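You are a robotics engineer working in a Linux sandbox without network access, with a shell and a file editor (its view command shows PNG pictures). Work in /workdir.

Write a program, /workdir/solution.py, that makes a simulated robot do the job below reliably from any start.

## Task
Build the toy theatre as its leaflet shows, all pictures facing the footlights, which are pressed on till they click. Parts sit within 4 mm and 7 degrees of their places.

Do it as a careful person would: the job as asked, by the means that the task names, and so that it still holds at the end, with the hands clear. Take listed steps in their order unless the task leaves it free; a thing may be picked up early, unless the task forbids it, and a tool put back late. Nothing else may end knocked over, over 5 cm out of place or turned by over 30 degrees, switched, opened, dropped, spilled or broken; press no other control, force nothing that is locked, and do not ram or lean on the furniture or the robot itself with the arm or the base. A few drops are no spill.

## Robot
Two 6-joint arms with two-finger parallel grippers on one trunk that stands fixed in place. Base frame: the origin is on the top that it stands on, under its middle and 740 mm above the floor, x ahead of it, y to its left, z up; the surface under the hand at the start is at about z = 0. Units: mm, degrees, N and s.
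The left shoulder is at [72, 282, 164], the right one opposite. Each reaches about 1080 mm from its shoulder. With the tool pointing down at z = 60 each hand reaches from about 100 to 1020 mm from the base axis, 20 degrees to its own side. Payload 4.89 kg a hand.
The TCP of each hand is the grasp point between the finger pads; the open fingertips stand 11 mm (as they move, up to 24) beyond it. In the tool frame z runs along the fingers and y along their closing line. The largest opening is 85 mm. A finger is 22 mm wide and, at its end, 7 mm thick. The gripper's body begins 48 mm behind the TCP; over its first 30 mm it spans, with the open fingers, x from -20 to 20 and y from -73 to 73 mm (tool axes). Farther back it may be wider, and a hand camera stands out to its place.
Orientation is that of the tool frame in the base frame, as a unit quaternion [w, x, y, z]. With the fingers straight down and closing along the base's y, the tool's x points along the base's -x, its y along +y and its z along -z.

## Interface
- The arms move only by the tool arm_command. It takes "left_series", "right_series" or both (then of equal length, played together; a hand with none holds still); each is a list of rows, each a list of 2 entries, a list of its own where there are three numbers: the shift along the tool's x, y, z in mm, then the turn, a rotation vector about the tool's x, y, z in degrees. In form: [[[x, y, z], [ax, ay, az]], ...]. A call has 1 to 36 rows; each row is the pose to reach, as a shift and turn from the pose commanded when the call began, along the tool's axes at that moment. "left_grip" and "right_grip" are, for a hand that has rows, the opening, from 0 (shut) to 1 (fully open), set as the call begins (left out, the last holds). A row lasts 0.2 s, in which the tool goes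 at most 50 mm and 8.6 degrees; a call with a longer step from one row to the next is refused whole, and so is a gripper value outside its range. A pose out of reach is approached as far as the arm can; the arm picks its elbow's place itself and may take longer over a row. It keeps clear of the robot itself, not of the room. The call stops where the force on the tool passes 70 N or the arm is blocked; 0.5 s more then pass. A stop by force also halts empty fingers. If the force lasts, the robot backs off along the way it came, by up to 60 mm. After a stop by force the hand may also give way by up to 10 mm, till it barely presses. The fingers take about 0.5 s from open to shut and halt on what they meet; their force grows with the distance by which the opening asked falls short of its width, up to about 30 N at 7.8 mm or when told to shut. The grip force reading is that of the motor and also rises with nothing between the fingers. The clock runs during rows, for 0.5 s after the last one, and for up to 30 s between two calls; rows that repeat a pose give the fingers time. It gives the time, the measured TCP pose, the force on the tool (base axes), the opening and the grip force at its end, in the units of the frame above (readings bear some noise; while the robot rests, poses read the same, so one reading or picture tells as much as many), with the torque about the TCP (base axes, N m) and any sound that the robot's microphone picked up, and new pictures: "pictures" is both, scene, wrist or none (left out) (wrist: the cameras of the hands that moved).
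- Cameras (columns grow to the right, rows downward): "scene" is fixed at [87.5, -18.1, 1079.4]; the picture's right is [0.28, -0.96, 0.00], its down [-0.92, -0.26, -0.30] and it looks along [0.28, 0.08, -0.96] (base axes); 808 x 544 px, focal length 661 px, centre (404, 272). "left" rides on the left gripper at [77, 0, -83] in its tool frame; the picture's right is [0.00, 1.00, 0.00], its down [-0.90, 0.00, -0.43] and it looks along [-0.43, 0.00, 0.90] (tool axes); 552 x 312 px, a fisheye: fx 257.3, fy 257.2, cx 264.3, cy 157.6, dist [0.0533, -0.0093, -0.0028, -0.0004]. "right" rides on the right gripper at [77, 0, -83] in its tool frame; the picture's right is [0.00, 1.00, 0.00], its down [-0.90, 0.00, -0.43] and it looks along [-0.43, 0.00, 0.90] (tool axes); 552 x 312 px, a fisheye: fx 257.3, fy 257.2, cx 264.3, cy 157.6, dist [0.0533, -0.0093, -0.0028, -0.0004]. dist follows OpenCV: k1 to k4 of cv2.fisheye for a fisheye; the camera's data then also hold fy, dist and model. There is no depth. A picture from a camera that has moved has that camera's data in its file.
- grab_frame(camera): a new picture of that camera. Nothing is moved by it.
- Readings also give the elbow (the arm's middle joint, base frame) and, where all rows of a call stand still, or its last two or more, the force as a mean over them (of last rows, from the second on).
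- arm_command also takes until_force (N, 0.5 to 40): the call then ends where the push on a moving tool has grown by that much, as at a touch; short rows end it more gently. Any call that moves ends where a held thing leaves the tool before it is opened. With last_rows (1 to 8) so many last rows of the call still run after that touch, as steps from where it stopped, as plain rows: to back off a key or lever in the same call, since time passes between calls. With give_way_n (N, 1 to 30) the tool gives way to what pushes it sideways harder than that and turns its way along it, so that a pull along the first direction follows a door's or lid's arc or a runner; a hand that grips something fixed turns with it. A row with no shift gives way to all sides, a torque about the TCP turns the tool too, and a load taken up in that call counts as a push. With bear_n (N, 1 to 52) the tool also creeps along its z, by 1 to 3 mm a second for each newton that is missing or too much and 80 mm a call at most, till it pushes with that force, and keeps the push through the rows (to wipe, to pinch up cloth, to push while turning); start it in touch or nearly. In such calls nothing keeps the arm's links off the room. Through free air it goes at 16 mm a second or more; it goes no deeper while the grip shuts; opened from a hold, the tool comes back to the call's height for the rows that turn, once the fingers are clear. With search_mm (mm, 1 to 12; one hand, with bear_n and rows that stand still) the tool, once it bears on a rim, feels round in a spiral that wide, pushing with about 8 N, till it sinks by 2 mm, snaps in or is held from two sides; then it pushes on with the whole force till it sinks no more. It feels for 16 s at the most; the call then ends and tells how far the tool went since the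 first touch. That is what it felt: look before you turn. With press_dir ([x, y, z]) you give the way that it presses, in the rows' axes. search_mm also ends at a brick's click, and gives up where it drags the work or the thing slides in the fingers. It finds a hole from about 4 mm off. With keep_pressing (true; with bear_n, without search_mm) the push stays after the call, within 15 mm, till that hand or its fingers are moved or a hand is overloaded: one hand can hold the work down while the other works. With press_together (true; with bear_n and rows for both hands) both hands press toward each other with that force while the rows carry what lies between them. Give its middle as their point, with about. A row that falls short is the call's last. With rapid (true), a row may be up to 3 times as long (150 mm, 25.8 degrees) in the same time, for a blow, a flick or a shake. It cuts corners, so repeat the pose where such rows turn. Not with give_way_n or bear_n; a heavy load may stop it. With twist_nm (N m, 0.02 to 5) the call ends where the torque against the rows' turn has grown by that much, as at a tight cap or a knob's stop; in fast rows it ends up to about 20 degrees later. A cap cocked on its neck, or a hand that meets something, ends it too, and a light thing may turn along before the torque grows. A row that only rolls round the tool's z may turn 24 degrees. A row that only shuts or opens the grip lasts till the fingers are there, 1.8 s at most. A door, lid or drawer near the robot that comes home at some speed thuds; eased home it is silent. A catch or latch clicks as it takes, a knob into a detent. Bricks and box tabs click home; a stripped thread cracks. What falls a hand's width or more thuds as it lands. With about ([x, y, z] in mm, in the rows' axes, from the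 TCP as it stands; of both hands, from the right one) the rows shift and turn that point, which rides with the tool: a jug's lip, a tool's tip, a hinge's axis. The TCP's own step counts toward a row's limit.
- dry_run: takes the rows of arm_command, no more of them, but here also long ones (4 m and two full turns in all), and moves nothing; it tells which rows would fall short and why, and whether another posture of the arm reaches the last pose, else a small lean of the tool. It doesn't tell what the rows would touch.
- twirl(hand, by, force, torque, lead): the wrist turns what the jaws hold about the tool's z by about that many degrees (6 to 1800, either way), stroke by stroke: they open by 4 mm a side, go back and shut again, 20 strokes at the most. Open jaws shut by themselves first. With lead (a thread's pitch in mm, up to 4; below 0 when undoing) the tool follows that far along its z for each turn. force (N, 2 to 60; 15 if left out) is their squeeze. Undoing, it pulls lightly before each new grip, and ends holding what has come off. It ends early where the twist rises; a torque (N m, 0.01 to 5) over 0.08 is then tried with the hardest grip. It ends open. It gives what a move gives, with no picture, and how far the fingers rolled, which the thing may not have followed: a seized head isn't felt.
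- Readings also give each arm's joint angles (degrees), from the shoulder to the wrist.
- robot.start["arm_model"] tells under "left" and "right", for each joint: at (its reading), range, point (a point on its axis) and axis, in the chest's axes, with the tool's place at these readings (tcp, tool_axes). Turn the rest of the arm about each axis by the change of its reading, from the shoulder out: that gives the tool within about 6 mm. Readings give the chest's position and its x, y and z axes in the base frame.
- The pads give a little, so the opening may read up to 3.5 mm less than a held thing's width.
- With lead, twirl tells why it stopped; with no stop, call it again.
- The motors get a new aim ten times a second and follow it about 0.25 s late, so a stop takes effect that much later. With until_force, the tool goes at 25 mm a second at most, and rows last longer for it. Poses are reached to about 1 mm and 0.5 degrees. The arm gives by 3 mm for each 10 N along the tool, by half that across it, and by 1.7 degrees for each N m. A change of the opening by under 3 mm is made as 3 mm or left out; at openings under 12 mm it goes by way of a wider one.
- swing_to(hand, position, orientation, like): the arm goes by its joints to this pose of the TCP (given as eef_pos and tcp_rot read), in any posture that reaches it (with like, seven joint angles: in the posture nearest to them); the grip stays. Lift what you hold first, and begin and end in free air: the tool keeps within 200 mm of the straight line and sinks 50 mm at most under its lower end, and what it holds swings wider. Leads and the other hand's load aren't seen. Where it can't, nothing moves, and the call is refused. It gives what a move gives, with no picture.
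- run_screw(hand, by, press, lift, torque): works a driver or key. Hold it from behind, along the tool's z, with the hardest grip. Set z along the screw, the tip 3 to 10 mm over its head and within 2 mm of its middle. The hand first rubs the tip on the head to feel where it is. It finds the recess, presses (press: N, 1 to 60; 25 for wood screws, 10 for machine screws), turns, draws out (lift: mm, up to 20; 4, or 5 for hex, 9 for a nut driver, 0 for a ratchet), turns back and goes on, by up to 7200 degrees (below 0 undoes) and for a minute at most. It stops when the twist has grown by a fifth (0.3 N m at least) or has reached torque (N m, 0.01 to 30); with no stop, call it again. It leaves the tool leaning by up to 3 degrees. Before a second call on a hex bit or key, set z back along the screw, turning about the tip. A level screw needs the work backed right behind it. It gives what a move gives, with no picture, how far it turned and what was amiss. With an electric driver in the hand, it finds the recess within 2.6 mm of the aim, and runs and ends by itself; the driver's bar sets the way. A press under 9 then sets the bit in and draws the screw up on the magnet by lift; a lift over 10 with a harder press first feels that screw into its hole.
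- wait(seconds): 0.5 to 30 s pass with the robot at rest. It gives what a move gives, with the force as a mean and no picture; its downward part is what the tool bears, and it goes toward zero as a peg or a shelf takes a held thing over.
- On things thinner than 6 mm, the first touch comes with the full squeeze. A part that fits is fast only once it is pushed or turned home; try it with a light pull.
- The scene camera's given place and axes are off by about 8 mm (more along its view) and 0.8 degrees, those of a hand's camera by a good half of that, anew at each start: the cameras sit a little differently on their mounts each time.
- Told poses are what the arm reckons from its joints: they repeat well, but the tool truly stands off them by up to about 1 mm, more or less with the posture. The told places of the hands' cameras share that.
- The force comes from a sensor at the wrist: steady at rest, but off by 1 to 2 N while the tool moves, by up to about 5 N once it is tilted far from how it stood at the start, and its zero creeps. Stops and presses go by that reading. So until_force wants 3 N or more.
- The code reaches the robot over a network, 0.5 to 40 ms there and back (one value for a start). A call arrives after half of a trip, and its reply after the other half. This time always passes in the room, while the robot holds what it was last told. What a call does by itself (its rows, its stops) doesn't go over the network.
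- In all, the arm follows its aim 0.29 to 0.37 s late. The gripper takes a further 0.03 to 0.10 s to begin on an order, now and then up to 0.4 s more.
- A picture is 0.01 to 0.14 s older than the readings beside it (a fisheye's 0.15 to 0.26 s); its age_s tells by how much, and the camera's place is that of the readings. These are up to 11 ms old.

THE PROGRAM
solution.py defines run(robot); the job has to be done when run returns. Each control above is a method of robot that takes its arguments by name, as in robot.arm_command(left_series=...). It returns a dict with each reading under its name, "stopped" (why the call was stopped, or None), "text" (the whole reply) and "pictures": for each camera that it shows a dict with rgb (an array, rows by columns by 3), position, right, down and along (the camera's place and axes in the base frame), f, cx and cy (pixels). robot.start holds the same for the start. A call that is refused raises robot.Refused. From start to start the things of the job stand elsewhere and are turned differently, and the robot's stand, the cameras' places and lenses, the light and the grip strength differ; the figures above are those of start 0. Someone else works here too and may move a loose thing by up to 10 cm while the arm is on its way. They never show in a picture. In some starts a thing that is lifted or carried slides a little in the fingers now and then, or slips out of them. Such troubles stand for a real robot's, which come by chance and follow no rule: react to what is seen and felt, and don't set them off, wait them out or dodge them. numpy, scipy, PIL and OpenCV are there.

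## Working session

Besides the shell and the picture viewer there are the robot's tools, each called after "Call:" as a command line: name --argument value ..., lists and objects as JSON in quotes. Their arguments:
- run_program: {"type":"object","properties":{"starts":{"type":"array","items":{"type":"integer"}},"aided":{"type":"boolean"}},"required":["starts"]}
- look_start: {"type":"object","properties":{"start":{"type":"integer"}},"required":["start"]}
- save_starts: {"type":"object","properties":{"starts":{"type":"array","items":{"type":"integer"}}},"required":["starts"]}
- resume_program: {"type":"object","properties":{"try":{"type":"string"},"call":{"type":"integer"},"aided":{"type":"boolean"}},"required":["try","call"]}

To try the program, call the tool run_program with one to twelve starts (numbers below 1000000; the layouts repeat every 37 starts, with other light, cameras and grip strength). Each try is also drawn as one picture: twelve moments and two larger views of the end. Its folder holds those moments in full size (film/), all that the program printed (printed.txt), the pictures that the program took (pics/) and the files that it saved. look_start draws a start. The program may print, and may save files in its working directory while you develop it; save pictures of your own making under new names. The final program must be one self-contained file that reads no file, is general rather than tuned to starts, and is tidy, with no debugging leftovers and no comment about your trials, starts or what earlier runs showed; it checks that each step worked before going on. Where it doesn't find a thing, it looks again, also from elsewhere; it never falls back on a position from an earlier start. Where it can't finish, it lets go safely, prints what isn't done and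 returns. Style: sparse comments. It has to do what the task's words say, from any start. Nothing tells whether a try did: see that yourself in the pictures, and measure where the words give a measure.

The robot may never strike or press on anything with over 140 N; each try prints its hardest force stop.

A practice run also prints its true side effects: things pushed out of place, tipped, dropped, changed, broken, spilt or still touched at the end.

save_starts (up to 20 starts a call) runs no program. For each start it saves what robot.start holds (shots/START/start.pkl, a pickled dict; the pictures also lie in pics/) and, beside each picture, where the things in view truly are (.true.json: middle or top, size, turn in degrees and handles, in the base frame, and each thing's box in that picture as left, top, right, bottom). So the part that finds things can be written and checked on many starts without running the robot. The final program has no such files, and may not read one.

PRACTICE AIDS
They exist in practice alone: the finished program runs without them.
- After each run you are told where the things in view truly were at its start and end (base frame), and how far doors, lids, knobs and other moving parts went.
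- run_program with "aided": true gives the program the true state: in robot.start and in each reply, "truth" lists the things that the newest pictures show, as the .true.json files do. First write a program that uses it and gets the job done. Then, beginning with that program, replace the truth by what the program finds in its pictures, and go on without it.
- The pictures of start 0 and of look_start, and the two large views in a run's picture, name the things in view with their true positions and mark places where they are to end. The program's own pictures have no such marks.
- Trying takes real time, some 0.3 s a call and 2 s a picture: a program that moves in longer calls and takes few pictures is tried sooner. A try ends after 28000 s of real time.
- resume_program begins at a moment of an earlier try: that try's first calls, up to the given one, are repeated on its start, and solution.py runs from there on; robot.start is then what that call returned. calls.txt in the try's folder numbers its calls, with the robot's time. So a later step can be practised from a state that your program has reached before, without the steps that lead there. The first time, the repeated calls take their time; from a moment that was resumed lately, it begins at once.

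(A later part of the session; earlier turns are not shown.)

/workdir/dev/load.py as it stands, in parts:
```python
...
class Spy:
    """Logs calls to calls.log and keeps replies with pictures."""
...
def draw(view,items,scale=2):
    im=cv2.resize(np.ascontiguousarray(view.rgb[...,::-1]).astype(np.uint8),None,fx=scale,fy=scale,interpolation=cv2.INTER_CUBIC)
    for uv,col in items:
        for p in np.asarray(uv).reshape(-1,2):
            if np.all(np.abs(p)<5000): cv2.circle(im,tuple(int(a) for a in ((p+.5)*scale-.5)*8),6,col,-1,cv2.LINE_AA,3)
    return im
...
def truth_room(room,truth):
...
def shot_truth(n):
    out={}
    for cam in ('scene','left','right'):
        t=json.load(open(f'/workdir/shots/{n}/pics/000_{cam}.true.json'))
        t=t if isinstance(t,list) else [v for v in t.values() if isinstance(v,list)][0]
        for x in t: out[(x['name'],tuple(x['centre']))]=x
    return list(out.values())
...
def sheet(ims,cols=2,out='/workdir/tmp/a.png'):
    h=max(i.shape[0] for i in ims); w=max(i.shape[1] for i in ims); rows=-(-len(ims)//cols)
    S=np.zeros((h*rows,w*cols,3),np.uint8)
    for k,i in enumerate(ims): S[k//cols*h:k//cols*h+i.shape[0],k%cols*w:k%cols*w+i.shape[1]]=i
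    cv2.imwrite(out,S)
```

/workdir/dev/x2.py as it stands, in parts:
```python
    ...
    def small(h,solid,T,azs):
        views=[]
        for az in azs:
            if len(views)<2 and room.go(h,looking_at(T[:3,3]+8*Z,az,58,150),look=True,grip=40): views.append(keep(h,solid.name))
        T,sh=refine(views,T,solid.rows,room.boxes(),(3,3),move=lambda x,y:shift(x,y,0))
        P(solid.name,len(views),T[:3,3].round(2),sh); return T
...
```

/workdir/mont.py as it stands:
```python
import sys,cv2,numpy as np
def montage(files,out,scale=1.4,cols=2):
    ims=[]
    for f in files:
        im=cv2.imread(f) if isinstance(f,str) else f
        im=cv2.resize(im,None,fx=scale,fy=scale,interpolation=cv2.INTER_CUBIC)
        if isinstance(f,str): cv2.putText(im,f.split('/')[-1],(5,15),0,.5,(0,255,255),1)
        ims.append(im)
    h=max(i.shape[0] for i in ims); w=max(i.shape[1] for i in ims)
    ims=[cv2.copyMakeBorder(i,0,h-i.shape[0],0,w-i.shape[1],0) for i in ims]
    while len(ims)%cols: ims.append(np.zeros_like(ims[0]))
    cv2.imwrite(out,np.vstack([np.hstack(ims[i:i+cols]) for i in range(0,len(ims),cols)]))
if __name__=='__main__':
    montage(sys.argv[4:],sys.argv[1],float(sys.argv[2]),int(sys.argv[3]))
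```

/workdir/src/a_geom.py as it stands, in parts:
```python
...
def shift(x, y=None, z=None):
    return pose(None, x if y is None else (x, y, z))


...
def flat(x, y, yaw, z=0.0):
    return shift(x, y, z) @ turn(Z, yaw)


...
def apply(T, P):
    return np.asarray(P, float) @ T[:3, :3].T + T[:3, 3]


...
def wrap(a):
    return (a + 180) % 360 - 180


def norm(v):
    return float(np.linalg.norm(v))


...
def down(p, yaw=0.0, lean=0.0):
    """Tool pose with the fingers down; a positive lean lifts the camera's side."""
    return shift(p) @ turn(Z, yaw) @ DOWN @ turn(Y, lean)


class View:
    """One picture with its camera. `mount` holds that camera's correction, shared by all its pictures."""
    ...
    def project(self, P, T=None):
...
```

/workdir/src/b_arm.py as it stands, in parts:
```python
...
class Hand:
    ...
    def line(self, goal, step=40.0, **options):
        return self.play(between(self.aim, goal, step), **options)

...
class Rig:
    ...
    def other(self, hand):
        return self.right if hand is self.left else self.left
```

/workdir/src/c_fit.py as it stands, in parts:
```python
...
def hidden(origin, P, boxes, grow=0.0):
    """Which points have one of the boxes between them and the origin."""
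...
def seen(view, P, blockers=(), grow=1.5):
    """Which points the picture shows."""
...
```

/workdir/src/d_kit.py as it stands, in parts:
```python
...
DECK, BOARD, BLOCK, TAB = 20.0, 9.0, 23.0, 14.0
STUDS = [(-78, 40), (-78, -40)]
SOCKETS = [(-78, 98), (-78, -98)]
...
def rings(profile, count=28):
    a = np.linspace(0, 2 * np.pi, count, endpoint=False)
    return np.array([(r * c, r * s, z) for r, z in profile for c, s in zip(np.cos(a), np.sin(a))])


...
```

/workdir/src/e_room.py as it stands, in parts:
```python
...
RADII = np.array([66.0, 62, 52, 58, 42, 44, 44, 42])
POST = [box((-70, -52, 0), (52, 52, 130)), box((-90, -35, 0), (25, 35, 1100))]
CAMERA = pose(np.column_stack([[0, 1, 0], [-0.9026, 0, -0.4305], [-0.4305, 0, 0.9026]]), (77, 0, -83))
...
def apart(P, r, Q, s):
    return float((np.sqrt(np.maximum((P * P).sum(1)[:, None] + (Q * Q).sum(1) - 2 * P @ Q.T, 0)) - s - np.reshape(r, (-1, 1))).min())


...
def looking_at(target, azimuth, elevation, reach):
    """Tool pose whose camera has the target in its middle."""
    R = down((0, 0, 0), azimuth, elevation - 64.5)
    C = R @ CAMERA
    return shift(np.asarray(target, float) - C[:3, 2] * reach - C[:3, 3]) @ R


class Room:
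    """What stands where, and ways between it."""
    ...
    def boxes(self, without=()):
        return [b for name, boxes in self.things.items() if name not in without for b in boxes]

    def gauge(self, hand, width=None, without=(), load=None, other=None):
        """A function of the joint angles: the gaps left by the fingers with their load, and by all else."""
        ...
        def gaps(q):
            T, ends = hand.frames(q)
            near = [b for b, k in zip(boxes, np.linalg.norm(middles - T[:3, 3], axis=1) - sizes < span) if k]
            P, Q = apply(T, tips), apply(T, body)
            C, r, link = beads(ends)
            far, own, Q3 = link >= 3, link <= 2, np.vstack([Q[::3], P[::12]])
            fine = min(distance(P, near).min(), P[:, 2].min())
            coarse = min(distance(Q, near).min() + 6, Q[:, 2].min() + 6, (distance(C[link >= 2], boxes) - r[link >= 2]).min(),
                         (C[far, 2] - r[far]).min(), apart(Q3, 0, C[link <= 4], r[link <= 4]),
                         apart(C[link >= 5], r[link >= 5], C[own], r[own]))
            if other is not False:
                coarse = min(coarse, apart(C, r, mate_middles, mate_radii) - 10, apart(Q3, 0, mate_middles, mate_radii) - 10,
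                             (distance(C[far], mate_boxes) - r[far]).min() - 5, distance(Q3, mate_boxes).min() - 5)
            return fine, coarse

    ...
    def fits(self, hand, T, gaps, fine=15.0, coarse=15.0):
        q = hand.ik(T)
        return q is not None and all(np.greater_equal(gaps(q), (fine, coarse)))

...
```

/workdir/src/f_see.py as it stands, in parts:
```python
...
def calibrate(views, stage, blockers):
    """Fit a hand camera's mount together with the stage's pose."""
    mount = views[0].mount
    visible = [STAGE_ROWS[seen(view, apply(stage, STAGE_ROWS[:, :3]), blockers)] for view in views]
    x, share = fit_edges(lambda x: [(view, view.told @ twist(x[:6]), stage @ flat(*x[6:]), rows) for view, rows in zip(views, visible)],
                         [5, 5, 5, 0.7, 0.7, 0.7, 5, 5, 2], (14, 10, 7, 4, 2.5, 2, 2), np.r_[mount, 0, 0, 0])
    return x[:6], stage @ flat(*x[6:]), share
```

```bash
cd /workdir && python3 - <<'E'
p='/workdir/src/e_room.py'; s=open(p).read()
s=s.replace("POST = [box((-70, -52, 0), (52, 52, 130)), box((-90, -35, 0), (25, 35, 1100))]","POST = [box((-52, -52, 0), (52, 52, 45)), box((-70, -32, 0), (42, 32, 130)), box((-90, -28, 0), (18, 28, 1100))]")
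s=s.replace("""apart(Q3, 0, C[link <= 4], r[link <= 4]),
                         apart(C[link >= 5], r[link >= 5], C[own], r[own]))""","""apart(Q3, 0, C[link <= 4], r[link <= 4]) - 13,
                         apart(C[link >= 5], r[link >= 5], C[own], r[own]) - 13)""")
open(p,'w').write(s)
E
rm tmp/a.png; python3 - <<'E'
exec(open('/workdir/dev/load.py').read())
D=pickle.load(open('runs/005_start1/data.pkl','rb'))
mount={'left':np.array([5.18,-0.58,-3.54,-0.07,-0.35,0.3]),'right':np.array([4.83,3.73,-3.48,0.38,-0.38,0.06])}
S=flat(314.7,39.8,3.3); ims=[]
def crop(v,c,pts,R=28,k=7):
    u=v.project(c); im=draw(v,[(v.project(pts),(0,255,0))],k); u=((u+.5)*k).astype(int)
    im=cv2.copyMakeBorder(im,R*k,R*k,R*k,R*k,0); return im[max(u[1],0):u[1]+2*R*k,max(u[0],0):u[0]+2*R*k]
for d in D[:12]:
    v=View(d['pic'],mount[d['hand']],d['T'],d['w'])
    for x,y in STUDS:
        c=apply(S,(x,y,24))
        if seen(v,c[None])[0] and norm(c-v.T[:3,3])<190: ims.append(crop(v,c,apply(S@shift(x,y,20),rings([(2.5,0),(2.5,8)],10)),16,8))
ims=ims[:10]
D=pickle.load(open('runs/010_start1/data.pkl','rb'))
print([d['tag'] for d in D])
for d in D:
    v=View(d['pic'],mount[d['hand']],d['T'],d['w'])
    if d['tag']=='footlight':
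        c=min(((441,510,8),(124.4,162,8)),key=lambda c:norm(v.T[:3,3]-c)); ims.append(crop(v,np.array(c),np.array([c]),32,4))
sheet(ims,5)
E
```

```text
['footlight', 'footlight', 'footlight', 'footlight', 'stage', 'after', 'rack', 'stage', 'after', 'rack', 'stage', 'after', 'header', 'header', 'stage', 'after', 'finial', 'end']
```

View /workdir/tmp/a.png

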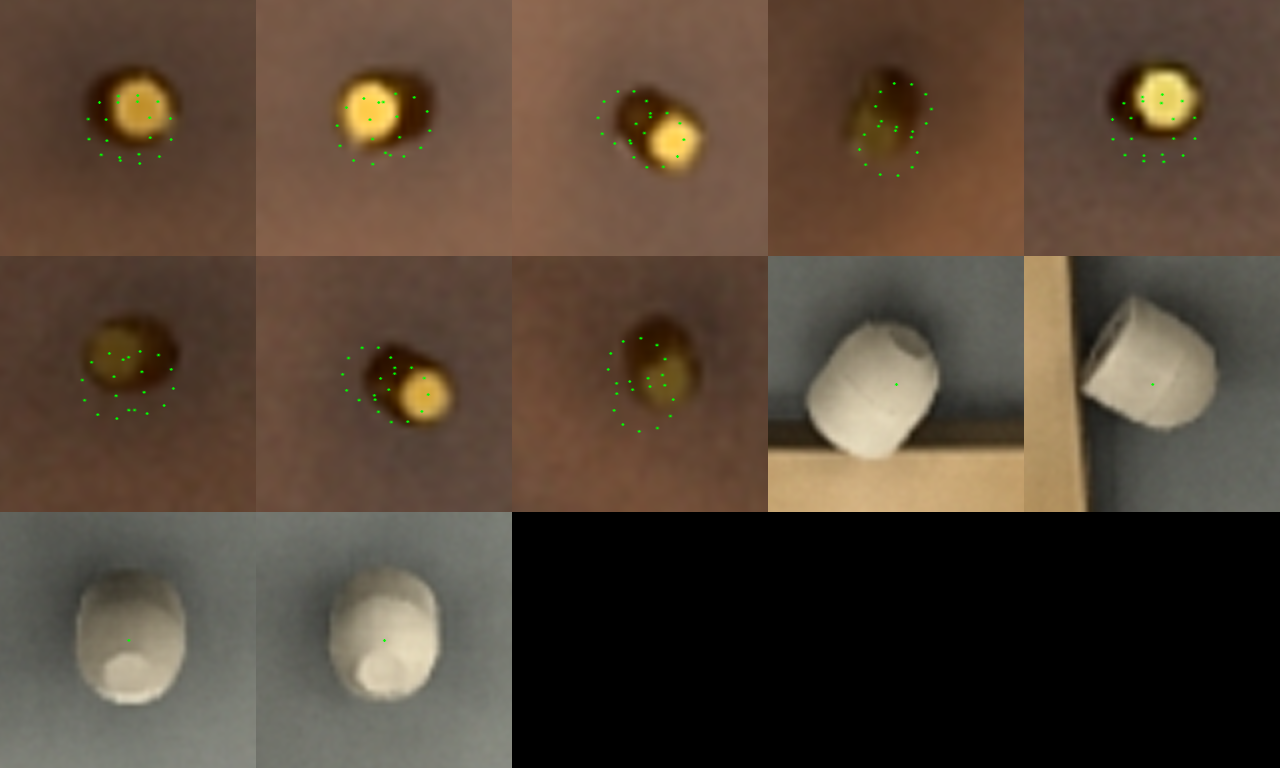

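```bash
cd /workdir && python3 - <<'E'
exec(open('/workdir/dev/load.py').read())
D=pickle.load(open('runs/005_start1/data.pkl','rb'))
S0=flat(314.7,39.8,3.3)
for hand,idx in (('left',range(6)),('right',range(6,12))):
    m=np.zeros(6); views=[View(D[i]['pic'],m,D[i]['T'],D[i]['w']) for i in idx]
    m[:],S,sh=calibrate(views,S0,[])
    for x,y in STUDS:
        obs=[]
        for v in views:
            c=apply(S,(x-2,y,28))
            if not seen(v,c[None])[0]: continue
            u=v.project(c).round().astype(int); p=v.rgb[u[1]-8:u[1]+9,u[0]-8:u[0]+9]; g=p[...,1]+p[...,0]-2*p[...,2]
            if g.max()<200: continue
            w=np.maximum(g-.6*g.max(),0); yy,xx=np.mgrid[-8:9,-8:9]; obs.append((v,u+[(w*xx).sum()/w.sum(),(w*yy).sum()/w.sum()]))
        if len(obs)>1:
            r=least_squares(lambda p:np.concatenate([v.project(apply(S,p))-u for v,u in obs]),[x,y,28]); print(hand,len(obs),r.x.round(2),np.abs(r.fun).max().round(2))
E
```

```text
left 2 [-80.1   39.68  30.08] 0.17
left 3 [-80.03 -39.9   27.22] 0.15
right 3 [-79.84  40.21  26.8 ] 0.31
```

```bash
cd /workdir && sed -i 's/STUDS = \[(-78, 40), (-78, -40)\]/STUDS = [(-80, 40), (-80, -40)]/' src/d_kit.py; rm tmp/a.png; python3 - <<'E'
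exec(open('/workdir/dev/load.py').read())
D=pickle.load(open('runs/008_start18/data.pkl','rb'))['data']
sheet([np.ascontiguousarray(d['pic']['rgb'][...,::-1]) for d in D if d['tag']=='survey'],3)
E
```

```text
(no output)
```

View /workdir/tmp/a.png

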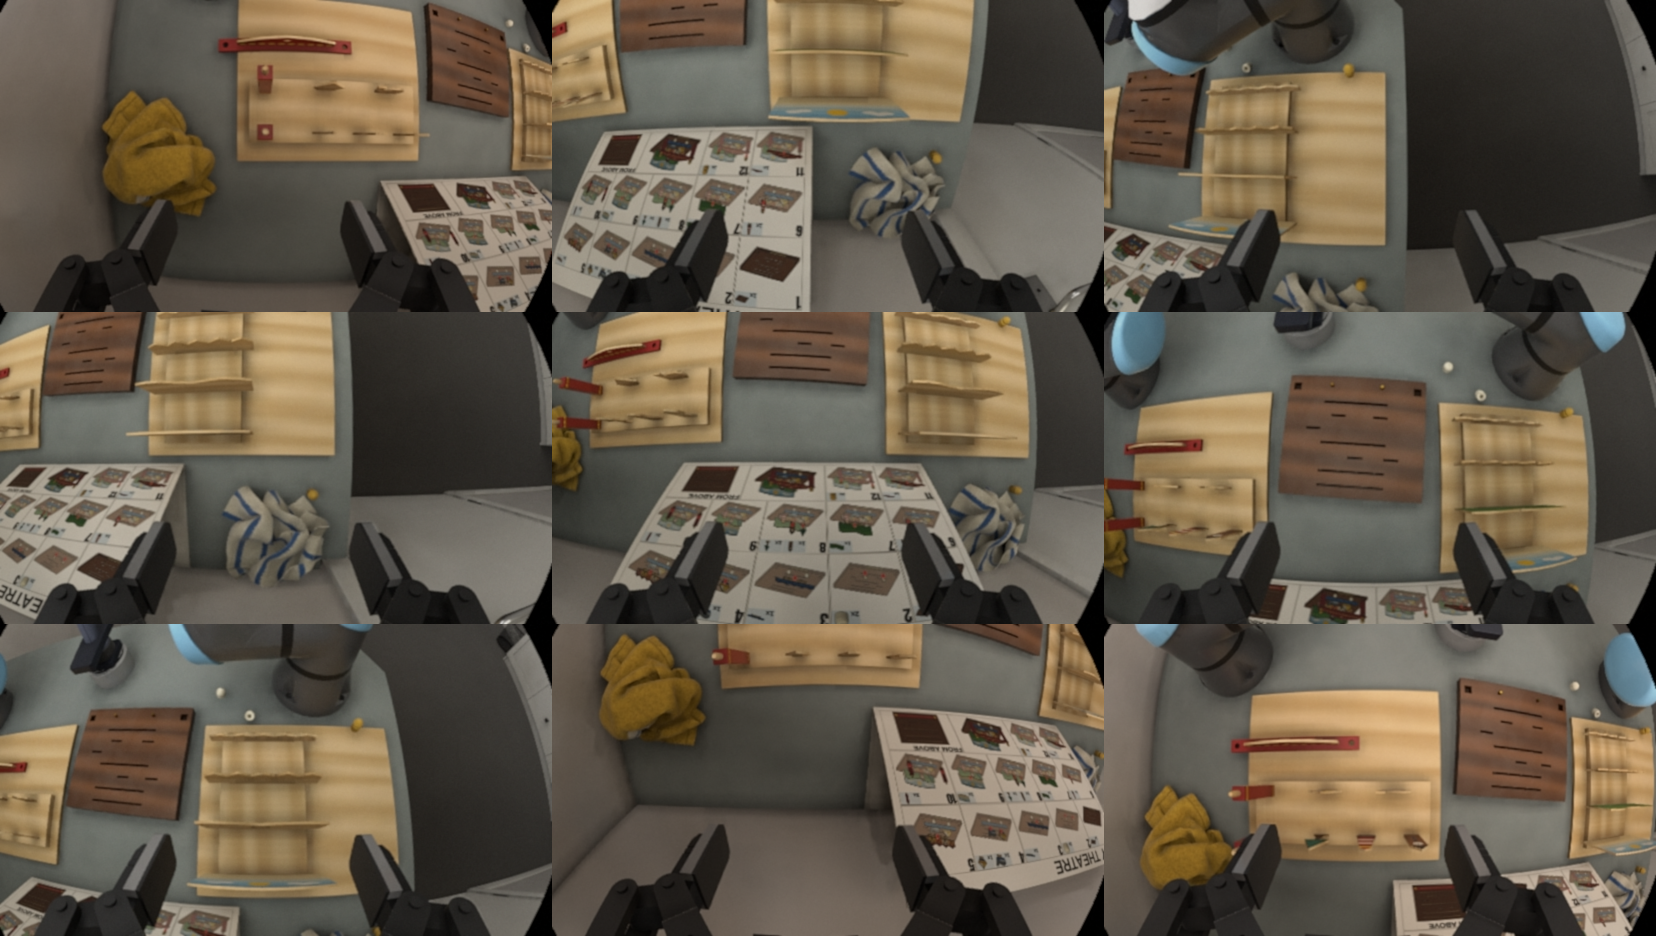

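```bash
cd /workdir && python3 - <<'E'
exec(open('/workdir/dev/load.py').read())
for s in range(37):
    T=shot_truth(s); t={x['name']:x for x in T}
    w=t['waves panel']['centre']; st=t['theatre stage']['centre']
    sm=' '.join(f"{x['name'][:2]}({x['centre'][0]:.0f},{x['centre'][1]:.0f},{x['centre'][2]:.0f}){'' if x['tilt']<3 else 't%d'%x['tilt']}" for x in T if x['name'] in('finial','footlight'))
    h=t.get('theatre header')
    print(s,f"R({w[0]+105:.0f},{w[1]+60:.0f}) S({st[0]:.0f},{st[1]:.0f})",sm, f"H({h['centre'][0]:.0f},{h['centre'][1]:.0f},{h['yaw']+90:.0f},t{h['tilt']})" if h else '')
E
```

```text
0 R(396,439) S(336,134) fi(263,430,25) fi(159,480,16) fo(314,254,9)t180 H(224,-16,87,t4)
1 R(396,339) S(314,40) fi(196,348,16) fi(262,462,25) fo(441,510,8)t96 H(252,-135,103,t0)
2 R(396,289) S(355,-6) fi(508,62,16) fi(240,244,8)t88 fo(577,377,9) H(195,-229,-66,t4)
3 R(396,339) S(358,44) fi(203,356,16) fi(222,475,16) fo(154,324,9) H(277,-220,57,t0)
4 R(396,439) S(349,118) fi(466,211,8)t89 fi(185,473,16) fo(180,183,9) H(679,-203,-8,t0)
5 R(346,289) S(286,-16) fi(449,474,16) fi(298,415,25) fo(346,468,9) H(224,-290,-18,t0)
6 R(396,339) S(314,41) fi(482,518,16) fi(194,386,16) fo(279,468,18) H(206,-192,108,t4)
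7 R(396,339) S(326,35) fi(183,334,16) fo(384,167,8)t88 fo(76,120,9) H(269,-366,-19,t0)
8 R(396,339) S(349,39) fi(212,255,16) fi(521,110,16) fo(319,524,8)t90 H(300,-240,226,t0)
9 R(396,289) S(316,-4) fi(258,274,25) fi(480,465,8)t87 fo(168,313,9) H(532,-365,156,t7)
10 R(396,339) S(358,34) fi(217,362,16) fi(485,128,16) fo(414,494,18) H(275,-386,-45,t0)
11 R(396,339) S(330,35) fi(421,485,25) fo(180,406,9) H(249,-247,48,t0)
12 R(396,339) S(343,35) fi(262,271,25) fo(154,230,9) fo(208,289,9) H(312,-381,-27,t0)
13 R(396,339) S(348,38) fi(58,147,16) fi(427,488,25) fo(135,313,9) H(246,-234,-50,t0)
14 R(396,339) S(321,17) fi(306,408,25) fo(201,410,9) fo(425,492,18) H(343,-277,-3,t0)
15 R(396,439) S(336,134) fi(463,620,16) fi(501,243,16) fo(224,369,8)t87 H(344,-192,0,t0)
16 R(396,339) S(336,34) fi(184,166,16) fi(261,246,25) fo(135,295,9) H(305,-357,-25,t0)
17 R(396,339) S(361,35) fi(218,298,16) fi(654,462,17)t16 fo(193,410,9) H(203,-230,150,t6)
18 R(296,389) S(216,88) fi(501,512,16) fi(159,490,25) fo(137,306,9)t139 H(228,-294,181,t0)
19 R(396,339) S(338,44) fi(197,200,16) fi(187,324,16) fo(243,341,8)t90 H(235,-306,54,t0)
20 R(396,339) S(328,46) fi(344,492,25) fi(137,305,16) fo(195,328,9) H(252,-346,-35,t0)
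21 R(396,439) S(336,134) fi(150,304,16) fi(406,594,25) fo(193,159,9) H(348,-205,191,t0)
22 R(396,339) S(336,34) fi(529,483,25) fi(218,389,16) fo(301,482,18) H(328,-283,-6,t0)
23 R(396,339) S(320,48) fi(198,357,16) fi(263,371,25) fo(153,144,9) H(214,-296,119,t4)
24 R(396,339) S(333,28) fi(500,134,16) fi(269,487,25) fo(259,429,18) H(230,-308,-86,t4)
25 R(396,339) S(323,37) fi(202,278,16) fi(399,491,25) fo(265,344,18) H(298,-210,163,t0)
26 R(396,339) S(345,28) fi(149,174,16) fi(579,424,8)t87 fo(133,300,9) H(236,-343,-69,t0)
27 R(346,339) S(289,36) fi(210,354,25) fi(432,96,16) fo(283,385,18) H(134,-176,86,t4)
28 R(296,289) S(242,-13) fi(122,244,16) fi(360,444,25) fo(221,463,9) H(151,-249,141,t0)
29 R(343,435) S(291,134) fi(424,624,16) fi(216,547,25) fo(214,411,18) H(251,-218,189,t0)
30 R(396,339) S(318,41) fi(321,383,25) fi(443,511,16) fo(189,375,9) H(250,-335,119,t0)
31 R(396,339) S(351,37) fi(475,488,25) fi(329,478,25) fo(142,200,9) H(564,-297,140,t4)
32 R(396,339) S(322,24) fi(395,205,25) fi(328,496,25) fo(184,346,9) H(219,-188,133,t5)
33 R(396,339) S(336,34) fi(240,322,8)t89 fi(573,466,16) fo(245,223,8)t88 H(256,-262,170,t0)
34 R(396,339) S(336,33) fi(455,485,25) fi(497,167,16) fo(328,470,18) H(239,-186,93,t4)
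35 R(396,289) S(331,-12) fi(279,382,25) fi(487,31,16) fo(210,434,9) H(336,-342,-9,t0)
36 R(396,439) S(352,129) fi(476,615,8)t87 fi(287,534,25) fo(195,223,9) H(261,-153,177,t0)
```

```bash
cd /workdir
cat > solution.py <<'E'
exec(open('/workdir/dev/load.py').read())
import time
def run(robot):
    robot=Spy(robot)
    rig=Rig(robot); L,R=rig.left,rig.right; data=[]; out=open('out.txt','w'); room=Room(rig); small=[]
    def P(*a): print(*a,file=out,flush=True)
    def keep(h,tag):
        data.append(dict(tag=tag,hand=h.name,pic=rig.last['pictures'][h.name],T=h.T,w=h.width,To=rig.other(h).T,wo=rig.other(h).width,ql=L.q,qr=R.q,truth=rig.last.get('truth')))
        note(rig.last['truth'])
    def note(truth):
        for t in truth:
            if t['name'] in('finial','footlight') and all(norm(np.subtract(t['centre'],s['centre']))>14 for s in small): small.append(t)
    def go(h,G,tag=None):
        ok=room.go(h,G,look=tag is not None)
        if not ok: P('no way',tag,G[:3,3].round())
        elif tag: keep(h,tag)
        return ok
    try:
        note(robot.start['truth'])
        truth_room(room,robot.start['truth'])
        for h,sg in((L,1),(R,-1)):
            p=h.T[:3,3]; h.line(down((min(p[0],480),p[1],330)))
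        for p,yaw,lean in (((330,-170,300),0,25),((470,-270,330),0,12)):
            go(R,down(p,yaw,lean),'survey')
        for p,yaw,lean in (((470,430,330),0,15),((360,520,300),0,32),((370,330,290),0,40),((330,130,300),0,32),((470,130,330),0,20)):
            go(L,down(p,yaw,lean),'survey')
        st=[t for t in robot.start['truth'] if t['name']=='theatre stage'][0]; c=(*st['centre'][:2],20)
        for az,el,d in ((30,62,190),(-90,70,180),(-160,65,190)):
            go(L,looking_at(c,az,el,d),'stage')
        for k,s in enumerate(small):
            P(s); got=[]; g=room.gauge(L)
            for el,d in ((55,160),(65,190),(42,190),(45,240),(70,260)):
                for az in (0,-90,90,180,-45,45,-135,135):
                    if len(got)>=(2 if s['tilt']<5 else 3) or any(abs(wrap(az-a))<44 for a in got): continue
                    G=looking_at(s['centre'],az,el,d)
                    if not room.fits(L,G,g): continue
                    if hidden((G@CAMERA)[:3,3],np.array([s['centre']])+[0,0,3],room.boxes())[0]: continue
                    if go(L,G,f'small{k}'): got.append(az); P('   ',az,el,d)
    finally:
        pickle.dump(dict(data=data,small=small,truth=robot.start['truth']),open('data.pkl','wb'))
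E
```

```text
(no output)
```

Call:
run_program --starts '[0,2,7,9,13,15,17,18,26,33]' --aided true

```text
start 0: the program ran to its end; ended at 63 s after 39 calls; force stops 0; side effects: none; picture: runs/012_start0/film.png
truly, at the start (base frame, mm): theatre stage middle [336.0, 134.0, 14.0], turned -90.0 degrees; waves panel middle [291.0, 379.0, 27.0], turned -90.0 degrees; sailing boat figure middle [417.0, -189.0, 44.0], turned -89.0 degrees; whale figure middle [415.0, -90.0, 37.0], turned -89.0 degrees; lighthouse figure middle [486.0, -128.0, 58.0], turned -89.0 degrees; houses panel middle [361.0, 379.0, 41.0], turned -90.0 degrees; fir tree figure middle [487.0, -198.0, 59.0], turned -89.0 degrees; clock tower figure middle [484.0, -58.0, 60.0], turned -89.0 degrees; hills panel middle [431.0, 379.0, 54.0], turned -90.0 degrees; sky panel middle [503.0, 379.0, 68.0], turned -90.0 degrees; pillar middle [419.0, -284.0, 77.0], turned -89.0 degrees; finial middle [263.0, 430.0, 25.0], turned -16.0 degrees; pillar middle [489.0, -283.0, 77.0], turned -89.0 degrees; finial middle [159.0, 480.0, 16.0], turned -86.0 degrees; theatre header middle [224.0, -16.0, 28.0], turned -3.0 degrees; footlight middle [314.0, 254.0, 9.0], turned 158.0 degrees
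truly, at the end (base frame, mm): theatre stage middle [336.0, 134.0, 14.0], turned -90.0 degrees; waves panel middle [291.0, 379.0, 27.0], turned -90.0 degrees; sailing boat figure middle [417.0, -189.0, 44.0], turned -89.0 degrees; whale figure middle [415.0, -90.0, 37.0], turned -89.0 degrees; lighthouse figure middle [486.0, -128.0, 58.0], turned -89.0 degrees; houses panel middle [361.0, 379.0, 41.0], turned -90.0 degrees; fir tree figure middle [487.0, -198.0, 59.0], turned -89.0 degrees; clock tower figure middle [484.0, -58.0, 60.0], turned -89.0 degrees; hills panel middle [431.0, 379.0, 54.0], turned -90.0 degrees; sky panel middle [503.0, 379.0, 68.0], turned -90.0 degrees; pillar middle [419.0, -284.0, 77.0], turned -89.0 degrees; finial middle [263.0, 430.0, 25.0], turned -16.0 degrees; pillar middle [489.0, -283.0, 77.0], turned -89.0 degrees; finial middle [159.0, 480.0, 16.0], turned -86.0 degrees; theatre header middle [224.0, -16.0, 28.0], turned -3.0 degrees; footlight middle [314.0, 254.0, 9.0], turned 158.0 degrees

start 2: the program ran to its end; ended at 66 s after 38 calls; force stops 0; side effects: none; picture: runs/012_start2/film.png
truly, at the start (base frame, mm): theatre stage middle [355.0, -6.0, 14.0], turned -92.0 degrees; waves panel middle [291.0, 229.0, 27.0], turned -90.0 degrees; sailing boat figure middle [394.0, -341.0, 44.0], turned -86.0 degrees; whale figure middle [387.0, -242.0, 37.0], turned -86.0 degrees; lighthouse figure middle [460.0, -276.0, 58.0], turned -86.0 degrees; houses panel middle [361.0, 229.0, 41.0], turned -90.0 degrees; fir tree figure middle [465.0, -346.0, 59.0], turned -86.0 degrees; clock tower figure middle [455.0, -206.0, 60.0], turned -86.0 degrees; hills panel middle [431.0, 229.0, 54.0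], turned -90.0 degrees; sky panel middle [503.0, 229.0, 68.0], turned -90.0 degrees; pillar middle [401.0, -436.0, 77.0], turned -86.0 degrees; finial middle [508.0, 62.0, 16.0], turned 34.0 degrees; pillar middle [471.0, -431.0, 77.0], turned -86.0 degrees; finial middle [240.0, 244.0, 8.0], turned -89.0 degrees; theatre header middle [195.0, -229.0, 28.0], turned -156.0 degrees; footlight middle [577.0, 377.0, 9.0], turned 121.0 degrees
truly, at the end (base frame, mm): theatre stage middle [355.0, -6.0, 14.0], turned -92.0 degrees; waves panel middle [291.0, 229.0, 27.0], turned -90.0 degrees; sailing boat figure middle [394.0, -341.0, 44.0], turned -86.0 degrees; whale figure middle [387.0, -242.0, 37.0], turned -86.0 degrees; lighthouse figure middle [460.0, -276.0, 58.0], turned -86.0 degrees; houses panel middle [361.0, 229.0, 41.0], turned -90.0 degrees; fir tree figure middle [465.0, -346.0, 59.0], turned -86.0 degrees; clock tower figure middle [455.0, -206.0, 60.0], turned -86.0 degrees; hills panel middle [431.0, 229.0, 54.0], turned -90.0 degrees; sky panel middle [503.0, 229.0, 68.0], turned -90.0 degrees; pillar middle [401.0, -436.0, 77.0], turned -86.0 degrees; finial middle [508.0, 62.0, 16.0], turned 34.0 degrees; pillar middle [471.0, -431.0, 77.0], turned -86.0 degrees; finial middle [240.0, 244.0, 8.0], turned -89.0 degrees; theatre header middle [195.0, -229.0, 28.0], turned -156.0 degrees; footlight middle [577.0, 377.0, 9.0], turned 121.0 degrees

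start 7: the program ran to its end; ended at 78 s after 43 calls; force stops 0; side effects: none; picture: runs/012_start7/film.png
truly, at the start (base frame, mm): theatre stage middle [326.0, 35.0, 14.0], turned -89.0 degrees; waves panel middle [291.0, 279.0, 27.0], turned -90.0 degrees; sailing boat figure middle [400.0, -279.0, 44.0], turned -90.0 degrees; whale figure middle [400.0, -179.0, 37.0], turned -90.0 degrees; lighthouse figure middle [470.0, -219.0, 58.0], turned -90.0 degrees; houses panel middle [361.0, 279.0, 41.0], turned -90.0 degrees; fir tree figure middle [470.0, -289.0, 59.0], turned -90.0 degrees; clock tower figure middle [470.0, -149.0, 60.0], turned -90.0 degrees; hills panel middle [431.0, 279.0, 54.0], turned -90.0 degrees; sky panel middle [503.0, 279.0, 68.0], turned -90.0 degrees; pillar middle [399.0, -374.0, 77.0], turned -90.0 degrees; finial middle [183.0, 334.0, 16.0], turned 161.0 degrees; pillar middle [469.0, -374.0, 77.0], turned -90.0 degrees; theatre header middle [269.0, -366.0, 30.0], turned -109.0 degrees; footlight middle [384.0, 167.0, 8.0], turned 4.0 degrees; footlight middle [76.0, 120.0, 9.0], turned -119.0 degrees
truly, at the end (base frame, mm): theatre stage middle [326.0, 35.0, 14.0], turned -89.0 degrees; waves panel middle [291.0, 279.0, 27.0], turned -90.0 degrees; sailing boat figure middle [400.0, -279.0, 44.0], turned -90.0 degrees; whale figure middle [400.0, -179.0, 37.0], turned -90.0 degrees; lighthouse figure middle [470.0, -219.0, 58.0], turned -90.0 degrees; houses panel middle [361.0, 279.0, 41.0], turned -90.0 degrees; fir tree figure middle [470.0, -289.0, 59.0], turned -90.0 degrees; clock tower figure middle [470.0, -149.0, 60.0], turned -90.0 degrees; hills panel middle [431.0, 279.0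, 54.0], turned -90.0 degrees; sky panel middle [503.0, 279.0, 68.0], turned -90.0 degrees; pillar middle [399.0, -374.0, 77.0], turned -90.0 degrees; finial middle [183.0, 334.0, 16.0], turned 161.0 degrees; pillar middle [469.0, -374.0, 77.0], turned -90.0 degrees; finial middle [224.0, 480.0, 16.0], turned -121.0 degrees; theatre header middle [269.0, -366.0, 30.0], turned -109.0 degrees; footlight middle [384.0, 167.0, 8.0], turned 4.0 degrees

start 9: the program ran to its end; ended at 61 s after 38 calls; force stops 0; side effects: none; picture: runs/012_start9/film.png
truly, at the start (base frame, mm): theatre stage middle [316.0, -4.0, 14.0], turned -93.0 degrees; waves panel middle [291.0, 229.0, 27.0], turned -90.0 degrees; sailing boat figure middle [389.0, -346.0, 44.0], turned -94.0 degrees; whale figure middle [396.0, -247.0, 37.0], turned -94.0 degrees; lighthouse figure middle [463.0, -292.0, 58.0], turned -94.0 degrees; houses panel middle [361.0, 229.0, 41.0], turned -90.0 degrees; fir tree figure middle [458.0, -362.0, 59.0], turned -94.0 degrees; clock tower figure middle [468.0, -222.0, 60.0], turned -94.0 degrees; hills panel middle [431.0, 229.0, 54.0], turned -90.0 degrees; sky panel middle [503.0, 229.0, 68.0], turned -90.0 degrees; pillar middle [381.0, -441.0, 77.0], turned -94.0 degrees; finial middle [258.0, 274.0, 25.0], turned 29.0 degrees; pillar middle [451.0, -446.0, 77.0], turned -94.0 degrees; finial middle [480.0, 465.0, 8.0], turned -7.0 degrees; theatre header middle [532.0, -365.0, 27.0], turned 66.0 degrees; footlight middle [168.0, 313.0, 9.0], turned -97.0 degrees
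truly, at the end (base frame, mm): theatre stage middle [316.0, -4.0, 14.0], turned -93.0 degrees; waves panel middle [291.0, 229.0, 27.0], turned -90.0 degrees; sailing boat figure middle [389.0, -346.0, 44.0], turned -94.0 degrees; whale figure middle [396.0, -247.0, 37.0], turned -94.0 degrees; lighthouse figure middle [463.0, -292.0, 58.0], turned -94.0 degrees; houses panel middle [361.0, 229.0, 41.0], turned -90.0 degrees; fir tree figure middle [458.0, -362.0, 59.0], turned -94.0 degrees; clock tower figure middle [468.0, -222.0, 60.0], turned -94.0 degrees; hills panel middle [431.0, 229.0, 54.0], turned -90.0 degrees; sky panel middle [503.0, 229.0, 68.0], turned -90.0 degrees; pillar middle [381.0, -441.0, 77.0], turned -94.0 degrees; finial middle [258.0, 274.0, 25.0], turned 29.0 degrees; pillar middle [451.0, -446.0, 77.0], turned -94.0 degrees; finial middle [480.0, 465.0, 8.0], turned -7.0 degrees; theatre header middle [532.0, -365.0, 27.0], turned 66.0 degrees; footlight middle [168.0, 313.0, 9.0], turned -97.0 degrees

start 13: the program ran to its end; ended at 54 s after 35 calls; force stops 0; side effects: none; picture: runs/012_start13/film.png
truly, at the start (base frame, mm): theatre stage middle [348.0, 38.0, 14.0], turned -89.0 degrees; waves panel middle [291.0, 279.0, 27.0], turned -90.0 degrees; sailing boat figure middle [404.0, -288.0, 44.0], turned -89.0 degrees; whale figure middle [401.0, -188.0, 37.0], turned -89.0 degrees; lighthouse figure middle [472.0, -226.0, 58.0], turned -89.0 degrees; houses panel middle [361.0, 279.0, 41.0], turned -90.0 degrees; fir tree figure middle [474.0, -296.0, 59.0], turned -89.0 degrees; clock tower figure middle [470.0, -156.0, 60.0], turned -89.0 degrees; hills panel middle [431.0, 279.0,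 54.0], turned -90.0 degrees; sky panel middle [503.0, 279.0, 68.0], turned -90.0 degrees; pillar middle [406.0, -383.0, 77.0], turned -89.0 degrees; finial middle [58.0, 147.0, 16.0], turned -120.0 degrees; pillar middle [476.0, -381.0, 77.0], turned -89.0 degrees; finial middle [427.0, 488.0, 25.0], turned 29.0 degrees; theatre header middle [246.0, -234.0, 30.0], turned -140.0 degrees; footlight middle [135.0, 313.0, 9.0], turned 155.0 degrees
truly, at the end (base frame, mm): theatre stage middle [348.0, 38.0, 14.0], turned -89.0 degrees; waves panel middle [291.0, 279.0, 27.0], turned -90.0 degrees; sailing boat figure middle [404.0, -288.0, 44.0], turned -89.0 degrees; whale figure middle [401.0, -188.0, 37.0], turned -89.0 degrees; lighthouse figure middle [472.0, -226.0, 58.0], turned -89.0 degrees; houses panel middle [361.0, 279.0, 41.0], turned -90.0 degrees; fir tree figure middle [474.0, -296.0, 59.0], turned -89.0 degrees; clock tower figure middle [470.0, -156.0, 60.0], turned -89.0 degrees; hills panel middle [431.0, 279.0, 54.0], turned -90.0 degrees; sky panel middle [503.0, 279.0, 68.0], turned -90.0 degrees; pillar middle [406.0, -383.0, 77.0], turned -89.0 degrees; finial middle [58.0, 147.0, 16.0], turned -120.0 degrees; pillar middle [476.0, -381.0, 77.0], turned -89.0 degrees; finial middle [427.0, 488.0, 25.0], turned 29.0 degrees; theatre header middle [246.0, -234.0, 30.0], turned -140.0 degrees; footlight middle [135.0, 313.0, 9.0], turned 155.0 degrees

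start 15: the program ran to its end; ended at 57 s after 40 calls; force stops 0; side effects: none; picture: runs/012_start15/film.png
truly, at the start (base frame, mm): theatre stage middle [336.0, 134.0, 14.0], turned -90.0 degrees; waves panel middle [291.0, 379.0, 27.0], turned -90.0 degrees; sailing boat figure middle [381.0, -182.0, 44.0], turned -92.0 degrees; whale figure middle [386.0, -82.0, 37.0], turned -92.0 degrees; lighthouse figure middle [454.0, -125.0, 58.0], turned -92.0 degrees; houses panel middle [361.0, 379.0, 41.0], turned -90.0 degrees; fir tree figure middle [451.0, -195.0, 59.0], turned -92.0 degrees; clock tower figure middle [457.0, -55.0, 60.0], turned -92.0 degrees; hills panel middle [431.0, 379.0, 54.0], turned -90.0 degrees; sky panel middle [503.0, 379.0, 68.0], turned -90.0 degrees; pillar middle [377.0, -277.0, 77.0], turned -92.0 degrees; finial middle [463.0, 620.0, 16.0], turned -51.0 degrees; pillar middle [447.0, -280.0, 77.0], turned -92.0 degrees; finial middle [501.0, 243.0, 16.0], turned -52.0 degrees; theatre header middle [344.0, -192.0, 30.0], turned -90.0 degrees; footlight middle [224.0, 369.0, 8.0], turned 168.0 degrees
truly, at the end (base frame, mm): theatre stage middle [336.0, 134.0, 14.0], turned -90.0 degrees; waves panel middle [291.0, 379.0, 27.0], turned -90.0 degrees; sailing boat figure middle [381.0, -182.0, 44.0], turned -92.0 degrees; whale figure middle [386.0, -82.0, 37.0], turned -92.0 degrees; lighthouse figure middle [454.0, -125.0, 58.0], turned -92.0 degrees; houses panel middle [361.0, 379.0, 41.0], turned -90.0 degrees; fir tree figure middle [451.0, -195.0, 59.0], turned -92.0 degrees; clock tower figure middle [457.0, -55.0, 60.0], turned -92.0 degrees; hills panel middle [431.0, 379.0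, 54.0], turned -90.0 degrees; sky panel middle [503.0, 379.0, 68.0], turned -90.0 degrees; pillar middle [377.0, -277.0, 77.0], turned -92.0 degrees; finial middle [463.0, 620.0, 16.0], turned -51.0 degrees; pillar middle [447.0, -280.0, 77.0], turned -92.0 degrees; finial middle [501.0, 243.0, 16.0], turned -52.0 degrees; theatre header middle [344.0, -192.0, 30.0], turned -90.0 degrees; footlight middle [224.0, 369.0, 8.0], turned 168.0 degrees

start 17: the program ran to its end; ended at 58 s after 37 calls; force stops 0; side effects: none; picture: runs/012_start17/film.png
truly, at the start (base frame, mm): theatre stage middle [361.0, 35.0, 14.0], turned -89.0 degrees; waves panel middle [291.0, 279.0, 27.0], turned -90.0 degrees; sailing boat figure middle [391.0, -286.0, 44.0], turned -93.0 degrees; whale figure middle [396.0, -187.0, 37.0], turned -93.0 degrees; lighthouse figure middle [464.0, -230.0, 58.0], turned -93.0 degrees; houses panel middle [361.0, 279.0, 41.0], turned -90.0 degrees; fir tree figure middle [461.0, -300.0, 59.0], turned -93.0 degrees; clock tower figure middle [467.0, -160.0, 60.0], turned -93.0 degrees; hills panel middle [431.0, 279.0, 54.0], turned -90.0 degrees; sky panel middle [503.0, 279.0, 68.0], turned -90.0 degrees; pillar middle [387.0, -381.0, 77.0], turned -93.0 degrees; finial middle [218.0, 298.0, 16.0], turned -173.0 degrees; pillar middle [457.0, -385.0, 77.0], turned -93.0 degrees; finial middle [654.0, 462.0, 17.0], turned 78.0 degrees; theatre header middle [203.0, -230.0, 27.0], turned 60.0 degrees; footlight middle [193.0, 410.0, 9.0], turned 149.0 degrees
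truly, at the end (base frame, mm): theatre stage middle [361.0, 35.0, 14.0], turned -89.0 degrees; waves panel middle [291.0, 279.0, 27.0], turned -90.0 degrees; sailing boat figure middle [391.0, -286.0, 44.0], turned -93.0 degrees; whale figure middle [396.0, -187.0, 37.0], turned -93.0 degrees; lighthouse figure middle [464.0, -230.0, 58.0], turned -93.0 degrees; houses panel middle [361.0, 279.0, 41.0], turned -90.0 degrees; fir tree figure middle [461.0, -300.0, 59.0], turned -93.0 degrees; clock tower figure middle [467.0, -160.0, 60.0], turned -93.0 degrees; hills panel middle [431.0, 279.0, 54.0], turned -90.0 degrees; sky panel middle [503.0, 279.0, 68.0], turned -90.0 degrees; pillar middle [387.0, -381.0, 77.0], turned -93.0 degrees; finial middle [218.0, 298.0, 16.0], turned -173.0 degrees; pillar middle [457.0, -385.0, 77.0], turned -93.0 degrees; finial middle [654.0, 462.0, 17.0], turned 78.0 degrees; theatre header middle [203.0, -230.0, 27.0], turned 60.0 degrees; footlight middle [193.0, 410.0, 9.0], turned 149.0 degrees

start 18: the program ran to its end; ended at 60 s after 36 calls; force stops 0; side effects: none; picture: runs/012_start18/film.png
truly, at the start (base frame, mm): theatre stage middle [216.0, 88.0, 14.0], turned -94.0 degrees; waves panel middle [191.0, 329.0, 27.0], turned -90.0 degrees; sailing boat figure middle [302.0, -232.0, 44.0], turned -89.0 degrees; whale figure middle [301.0, -133.0, 37.0], turned -89.0 degrees; lighthouse figure middle [371.0, -172.0, 58.0], turned -89.0 degrees; houses panel middle [261.0, 329.0, 41.0], turned -90.0 degrees; fir tree figure middle [372.0, -242.0, 59.0], turned -89.0 degrees; clock tower figure middle [371.0, -102.0, 60.0], turned -89.0 degrees; hills panel middle [331.0, 329.0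, 54.0], turned -90.0 degrees; sky panel middle [403.0, 329.0, 68.0], turned -90.0 degrees; pillar middle [303.0, -327.0, 77.0], turned -89.0 degrees; finial middle [501.0, 512.0, 16.0], turned 113.0 degrees; pillar middle [373.0, -327.0, 77.0], turned -89.0 degrees; finial middle [159.0, 490.0, 25.0], turned -77.0 degrees; theatre header middle [228.0, -294.0, 30.0], turned 91.0 degrees; footlight middle [137.0, 306.0, 9.0], turned -131.0 degrees
truly, at the end (base frame, mm): theatre stage middle [216.0, 88.0, 14.0], turned -94.0 degrees; waves panel middle [191.0, 329.0, 27.0], turned -90.0 degrees; sailing boat figure middle [302.0, -232.0, 44.0], turned -89.0 degrees; whale figure middle [301.0, -133.0, 37.0], turned -89.0 degrees; lighthouse figure middle [371.0, -172.0, 58.0], turned -89.0 degrees; houses panel middle [261.0, 329.0, 41.0], turned -90.0 degrees; fir tree figure middle [372.0, -242.0, 59.0], turned -89.0 degrees; clock tower figure middle [371.0, -102.0, 60.0], turned -89.0 degrees; hills panel middle [331.0, 329.0, 54.0], turned -90.0 degrees; sky panel middle [403.0, 329.0, 68.0], turned -90.0 degrees; pillar middle [303.0, -327.0, 77.0], turned -89.0 degrees; finial middle [501.0, 512.0, 16.0], turned 113.0 degrees; pillar middle [373.0, -327.0, 77.0], turned -89.0 degrees; finial middle [159.0, 490.0, 25.0], turned -77.0 degrees; theatre header middle [228.0, -294.0, 30.0], turned 91.0 degrees; footlight middle [137.0, 306.0, 9.0], turned -131.0 degrees

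start 26: the program ran to its end; ended at 60 s after 37 calls; force stops 0; side effects: none; picture: runs/012_start26/film.png
truly, at the start (base frame, mm): theatre stage middle [345.0, 28.0, 14.0], turned -90.0 degrees; waves panel middle [291.0, 279.0, 27.0], turned -90.0 degrees; sailing boat figure middle [379.0, -292.0, 44.0], turned -89.0 degrees; whale figure middle [377.0, -192.0, 37.0], turned -89.0 degrees; lighthouse figure middle [448.0, -231.0, 58.0], turned -89.0 degrees; houses panel middle [361.0, 279.0, 41.0], turned -90.0 degrees; fir tree figure middle [449.0, -301.0, 59.0], turned -89.0 degrees; clock tower figure middle [447.0, -161.0, 60.0], turned -89.0 degrees; hills panel middle [431.0, 279.0, 54.0], turned -90.0 degrees; sky panel middle [503.0, 279.0, 68.0], turned -90.0 degrees; pillar middle [380.0, -387.0, 77.0], turned -89.0 degrees; finial middle [149.0, 174.0, 16.0], turned -72.0 degrees; pillar middle [450.0, -386.0, 77.0], turned -89.0 degrees; finial middle [579.0, 424.0, 8.0], turned 57.0 degrees; theatre header middle [236.0, -343.0, 30.0], turned -159.0 degrees; footlight middle [133.0, 300.0, 9.0], turned 41.0 degrees
truly, at the end (base frame, mm): theatre stage middle [345.0, 28.0, 14.0], turned -90.0 degrees; waves panel middle [291.0, 279.0, 27.0], turned -90.0 degrees; sailing boat figure middle [379.0, -292.0, 44.0], turned -89.0 degrees; whale figure middle [377.0, -192.0, 37.0], turned -89.0 degrees; lighthouse figure middle [448.0, -231.0, 58.0], turned -89.0 degrees; houses panel middle [361.0, 279.0, 41.0], turned -90.0 degrees; fir tree figure middle [449.0, -301.0, 59.0], turned -89.0 degrees; clock tower figure middle [447.0, -161.0, 60.0], turned -89.0 degrees; hills panel middle [431.0, 279.0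, 54.0], turned -90.0 degrees; sky panel middle [503.0, 279.0, 68.0], turned -90.0 degrees; pillar middle [380.0, -387.0, 77.0], turned -89.0 degrees; finial middle [149.0, 174.0, 16.0], turned -72.0 degrees; pillar middle [450.0, -386.0, 77.0], turned -89.0 degrees; finial middle [579.0, 424.0, 8.0], turned 57.0 degrees; theatre header middle [236.0, -343.0, 30.0], turned -159.0 degrees; footlight middle [133.0, 300.0, 9.0], turned 41.0 degrees

start 33: the program ran to its end; ended at 84 s after 43 calls; force stops 0; side effects: none; picture: runs/012_start33/film.png
truly, at the start (base frame, mm): theatre stage middle [336.0, 34.0, 14.0], turned -90.0 degrees; waves panel middle [291.0, 279.0, 27.0], turned -90.0 degrees; sailing boat figure middle [418.0, -278.0, 44.0], turned -90.0 degrees; whale figure middle [419.0, -179.0, 37.0], turned -90.0 degrees; lighthouse figure middle [488.0, -219.0, 58.0], turned -90.0 degrees; houses panel middle [361.0, 279.0, 41.0], turned -90.0 degrees; fir tree figure middle [488.0, -289.0, 59.0], turned -90.0 degrees; clock tower figure middle [489.0, -149.0, 60.0], turned -90.0 degrees; hills panel middle [431.0, 279.0, 54.0], turned -90.0 degrees; sky panel middle [503.0, 279.0, 68.0], turned -90.0 degrees; pillar middle [418.0, -373.0, 77.0], turned -90.0 degrees; finial middle [240.0, 322.0, 8.0], turned -89.0 degrees; pillar middle [488.0, -374.0, 77.0], turned -90.0 degrees; finial middle [573.0, 466.0, 16.0], turned -72.0 degrees; theatre header middle [256.0, -262.0, 30.0], turned 80.0 degrees; footlight middle [245.0, 223.0, 8.0], turned -73.0 degrees
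truly, at the end (base frame, mm): theatre stage middle [336.0, 34.0, 14.0], turned -90.0 degrees; waves panel middle [291.0, 279.0, 27.0], turned -90.0 degrees; sailing boat figure middle [418.0, -278.0, 44.0], turned -90.0 degrees; whale figure middle [419.0, -179.0, 37.0], turned -90.0 degrees; lighthouse figure middle [488.0, -219.0, 58.0], turned -90.0 degrees; houses panel middle [361.0, 279.0, 41.0], turned -90.0 degrees; fir tree figure middle [488.0, -289.0, 59.0], turned -90.0 degrees; clock tower figure middle [489.0, -149.0, 60.0], turned -90.0 degrees; hills panel middle [431.0, 279.0, 54.0], turned -90.0 degrees; sky panel middle [503.0, 279.0, 68.0], turned -90.0 degrees; pillar middle [418.0, -373.0, 77.0], turned -90.0 degrees; finial middle [240.0, 322.0, 8.0], turned -89.0 degrees; pillar middle [488.0, -374.0, 77.0], turned -90.0 degrees; finial middle [573.0, 466.0, 16.0], turned -72.0 degrees; theatre header middle [256.0, -262.0, 30.0], turned 80.0 degrees; footlight middle [245.0, 223.0, 8.0], turned -73.0 degrees
```

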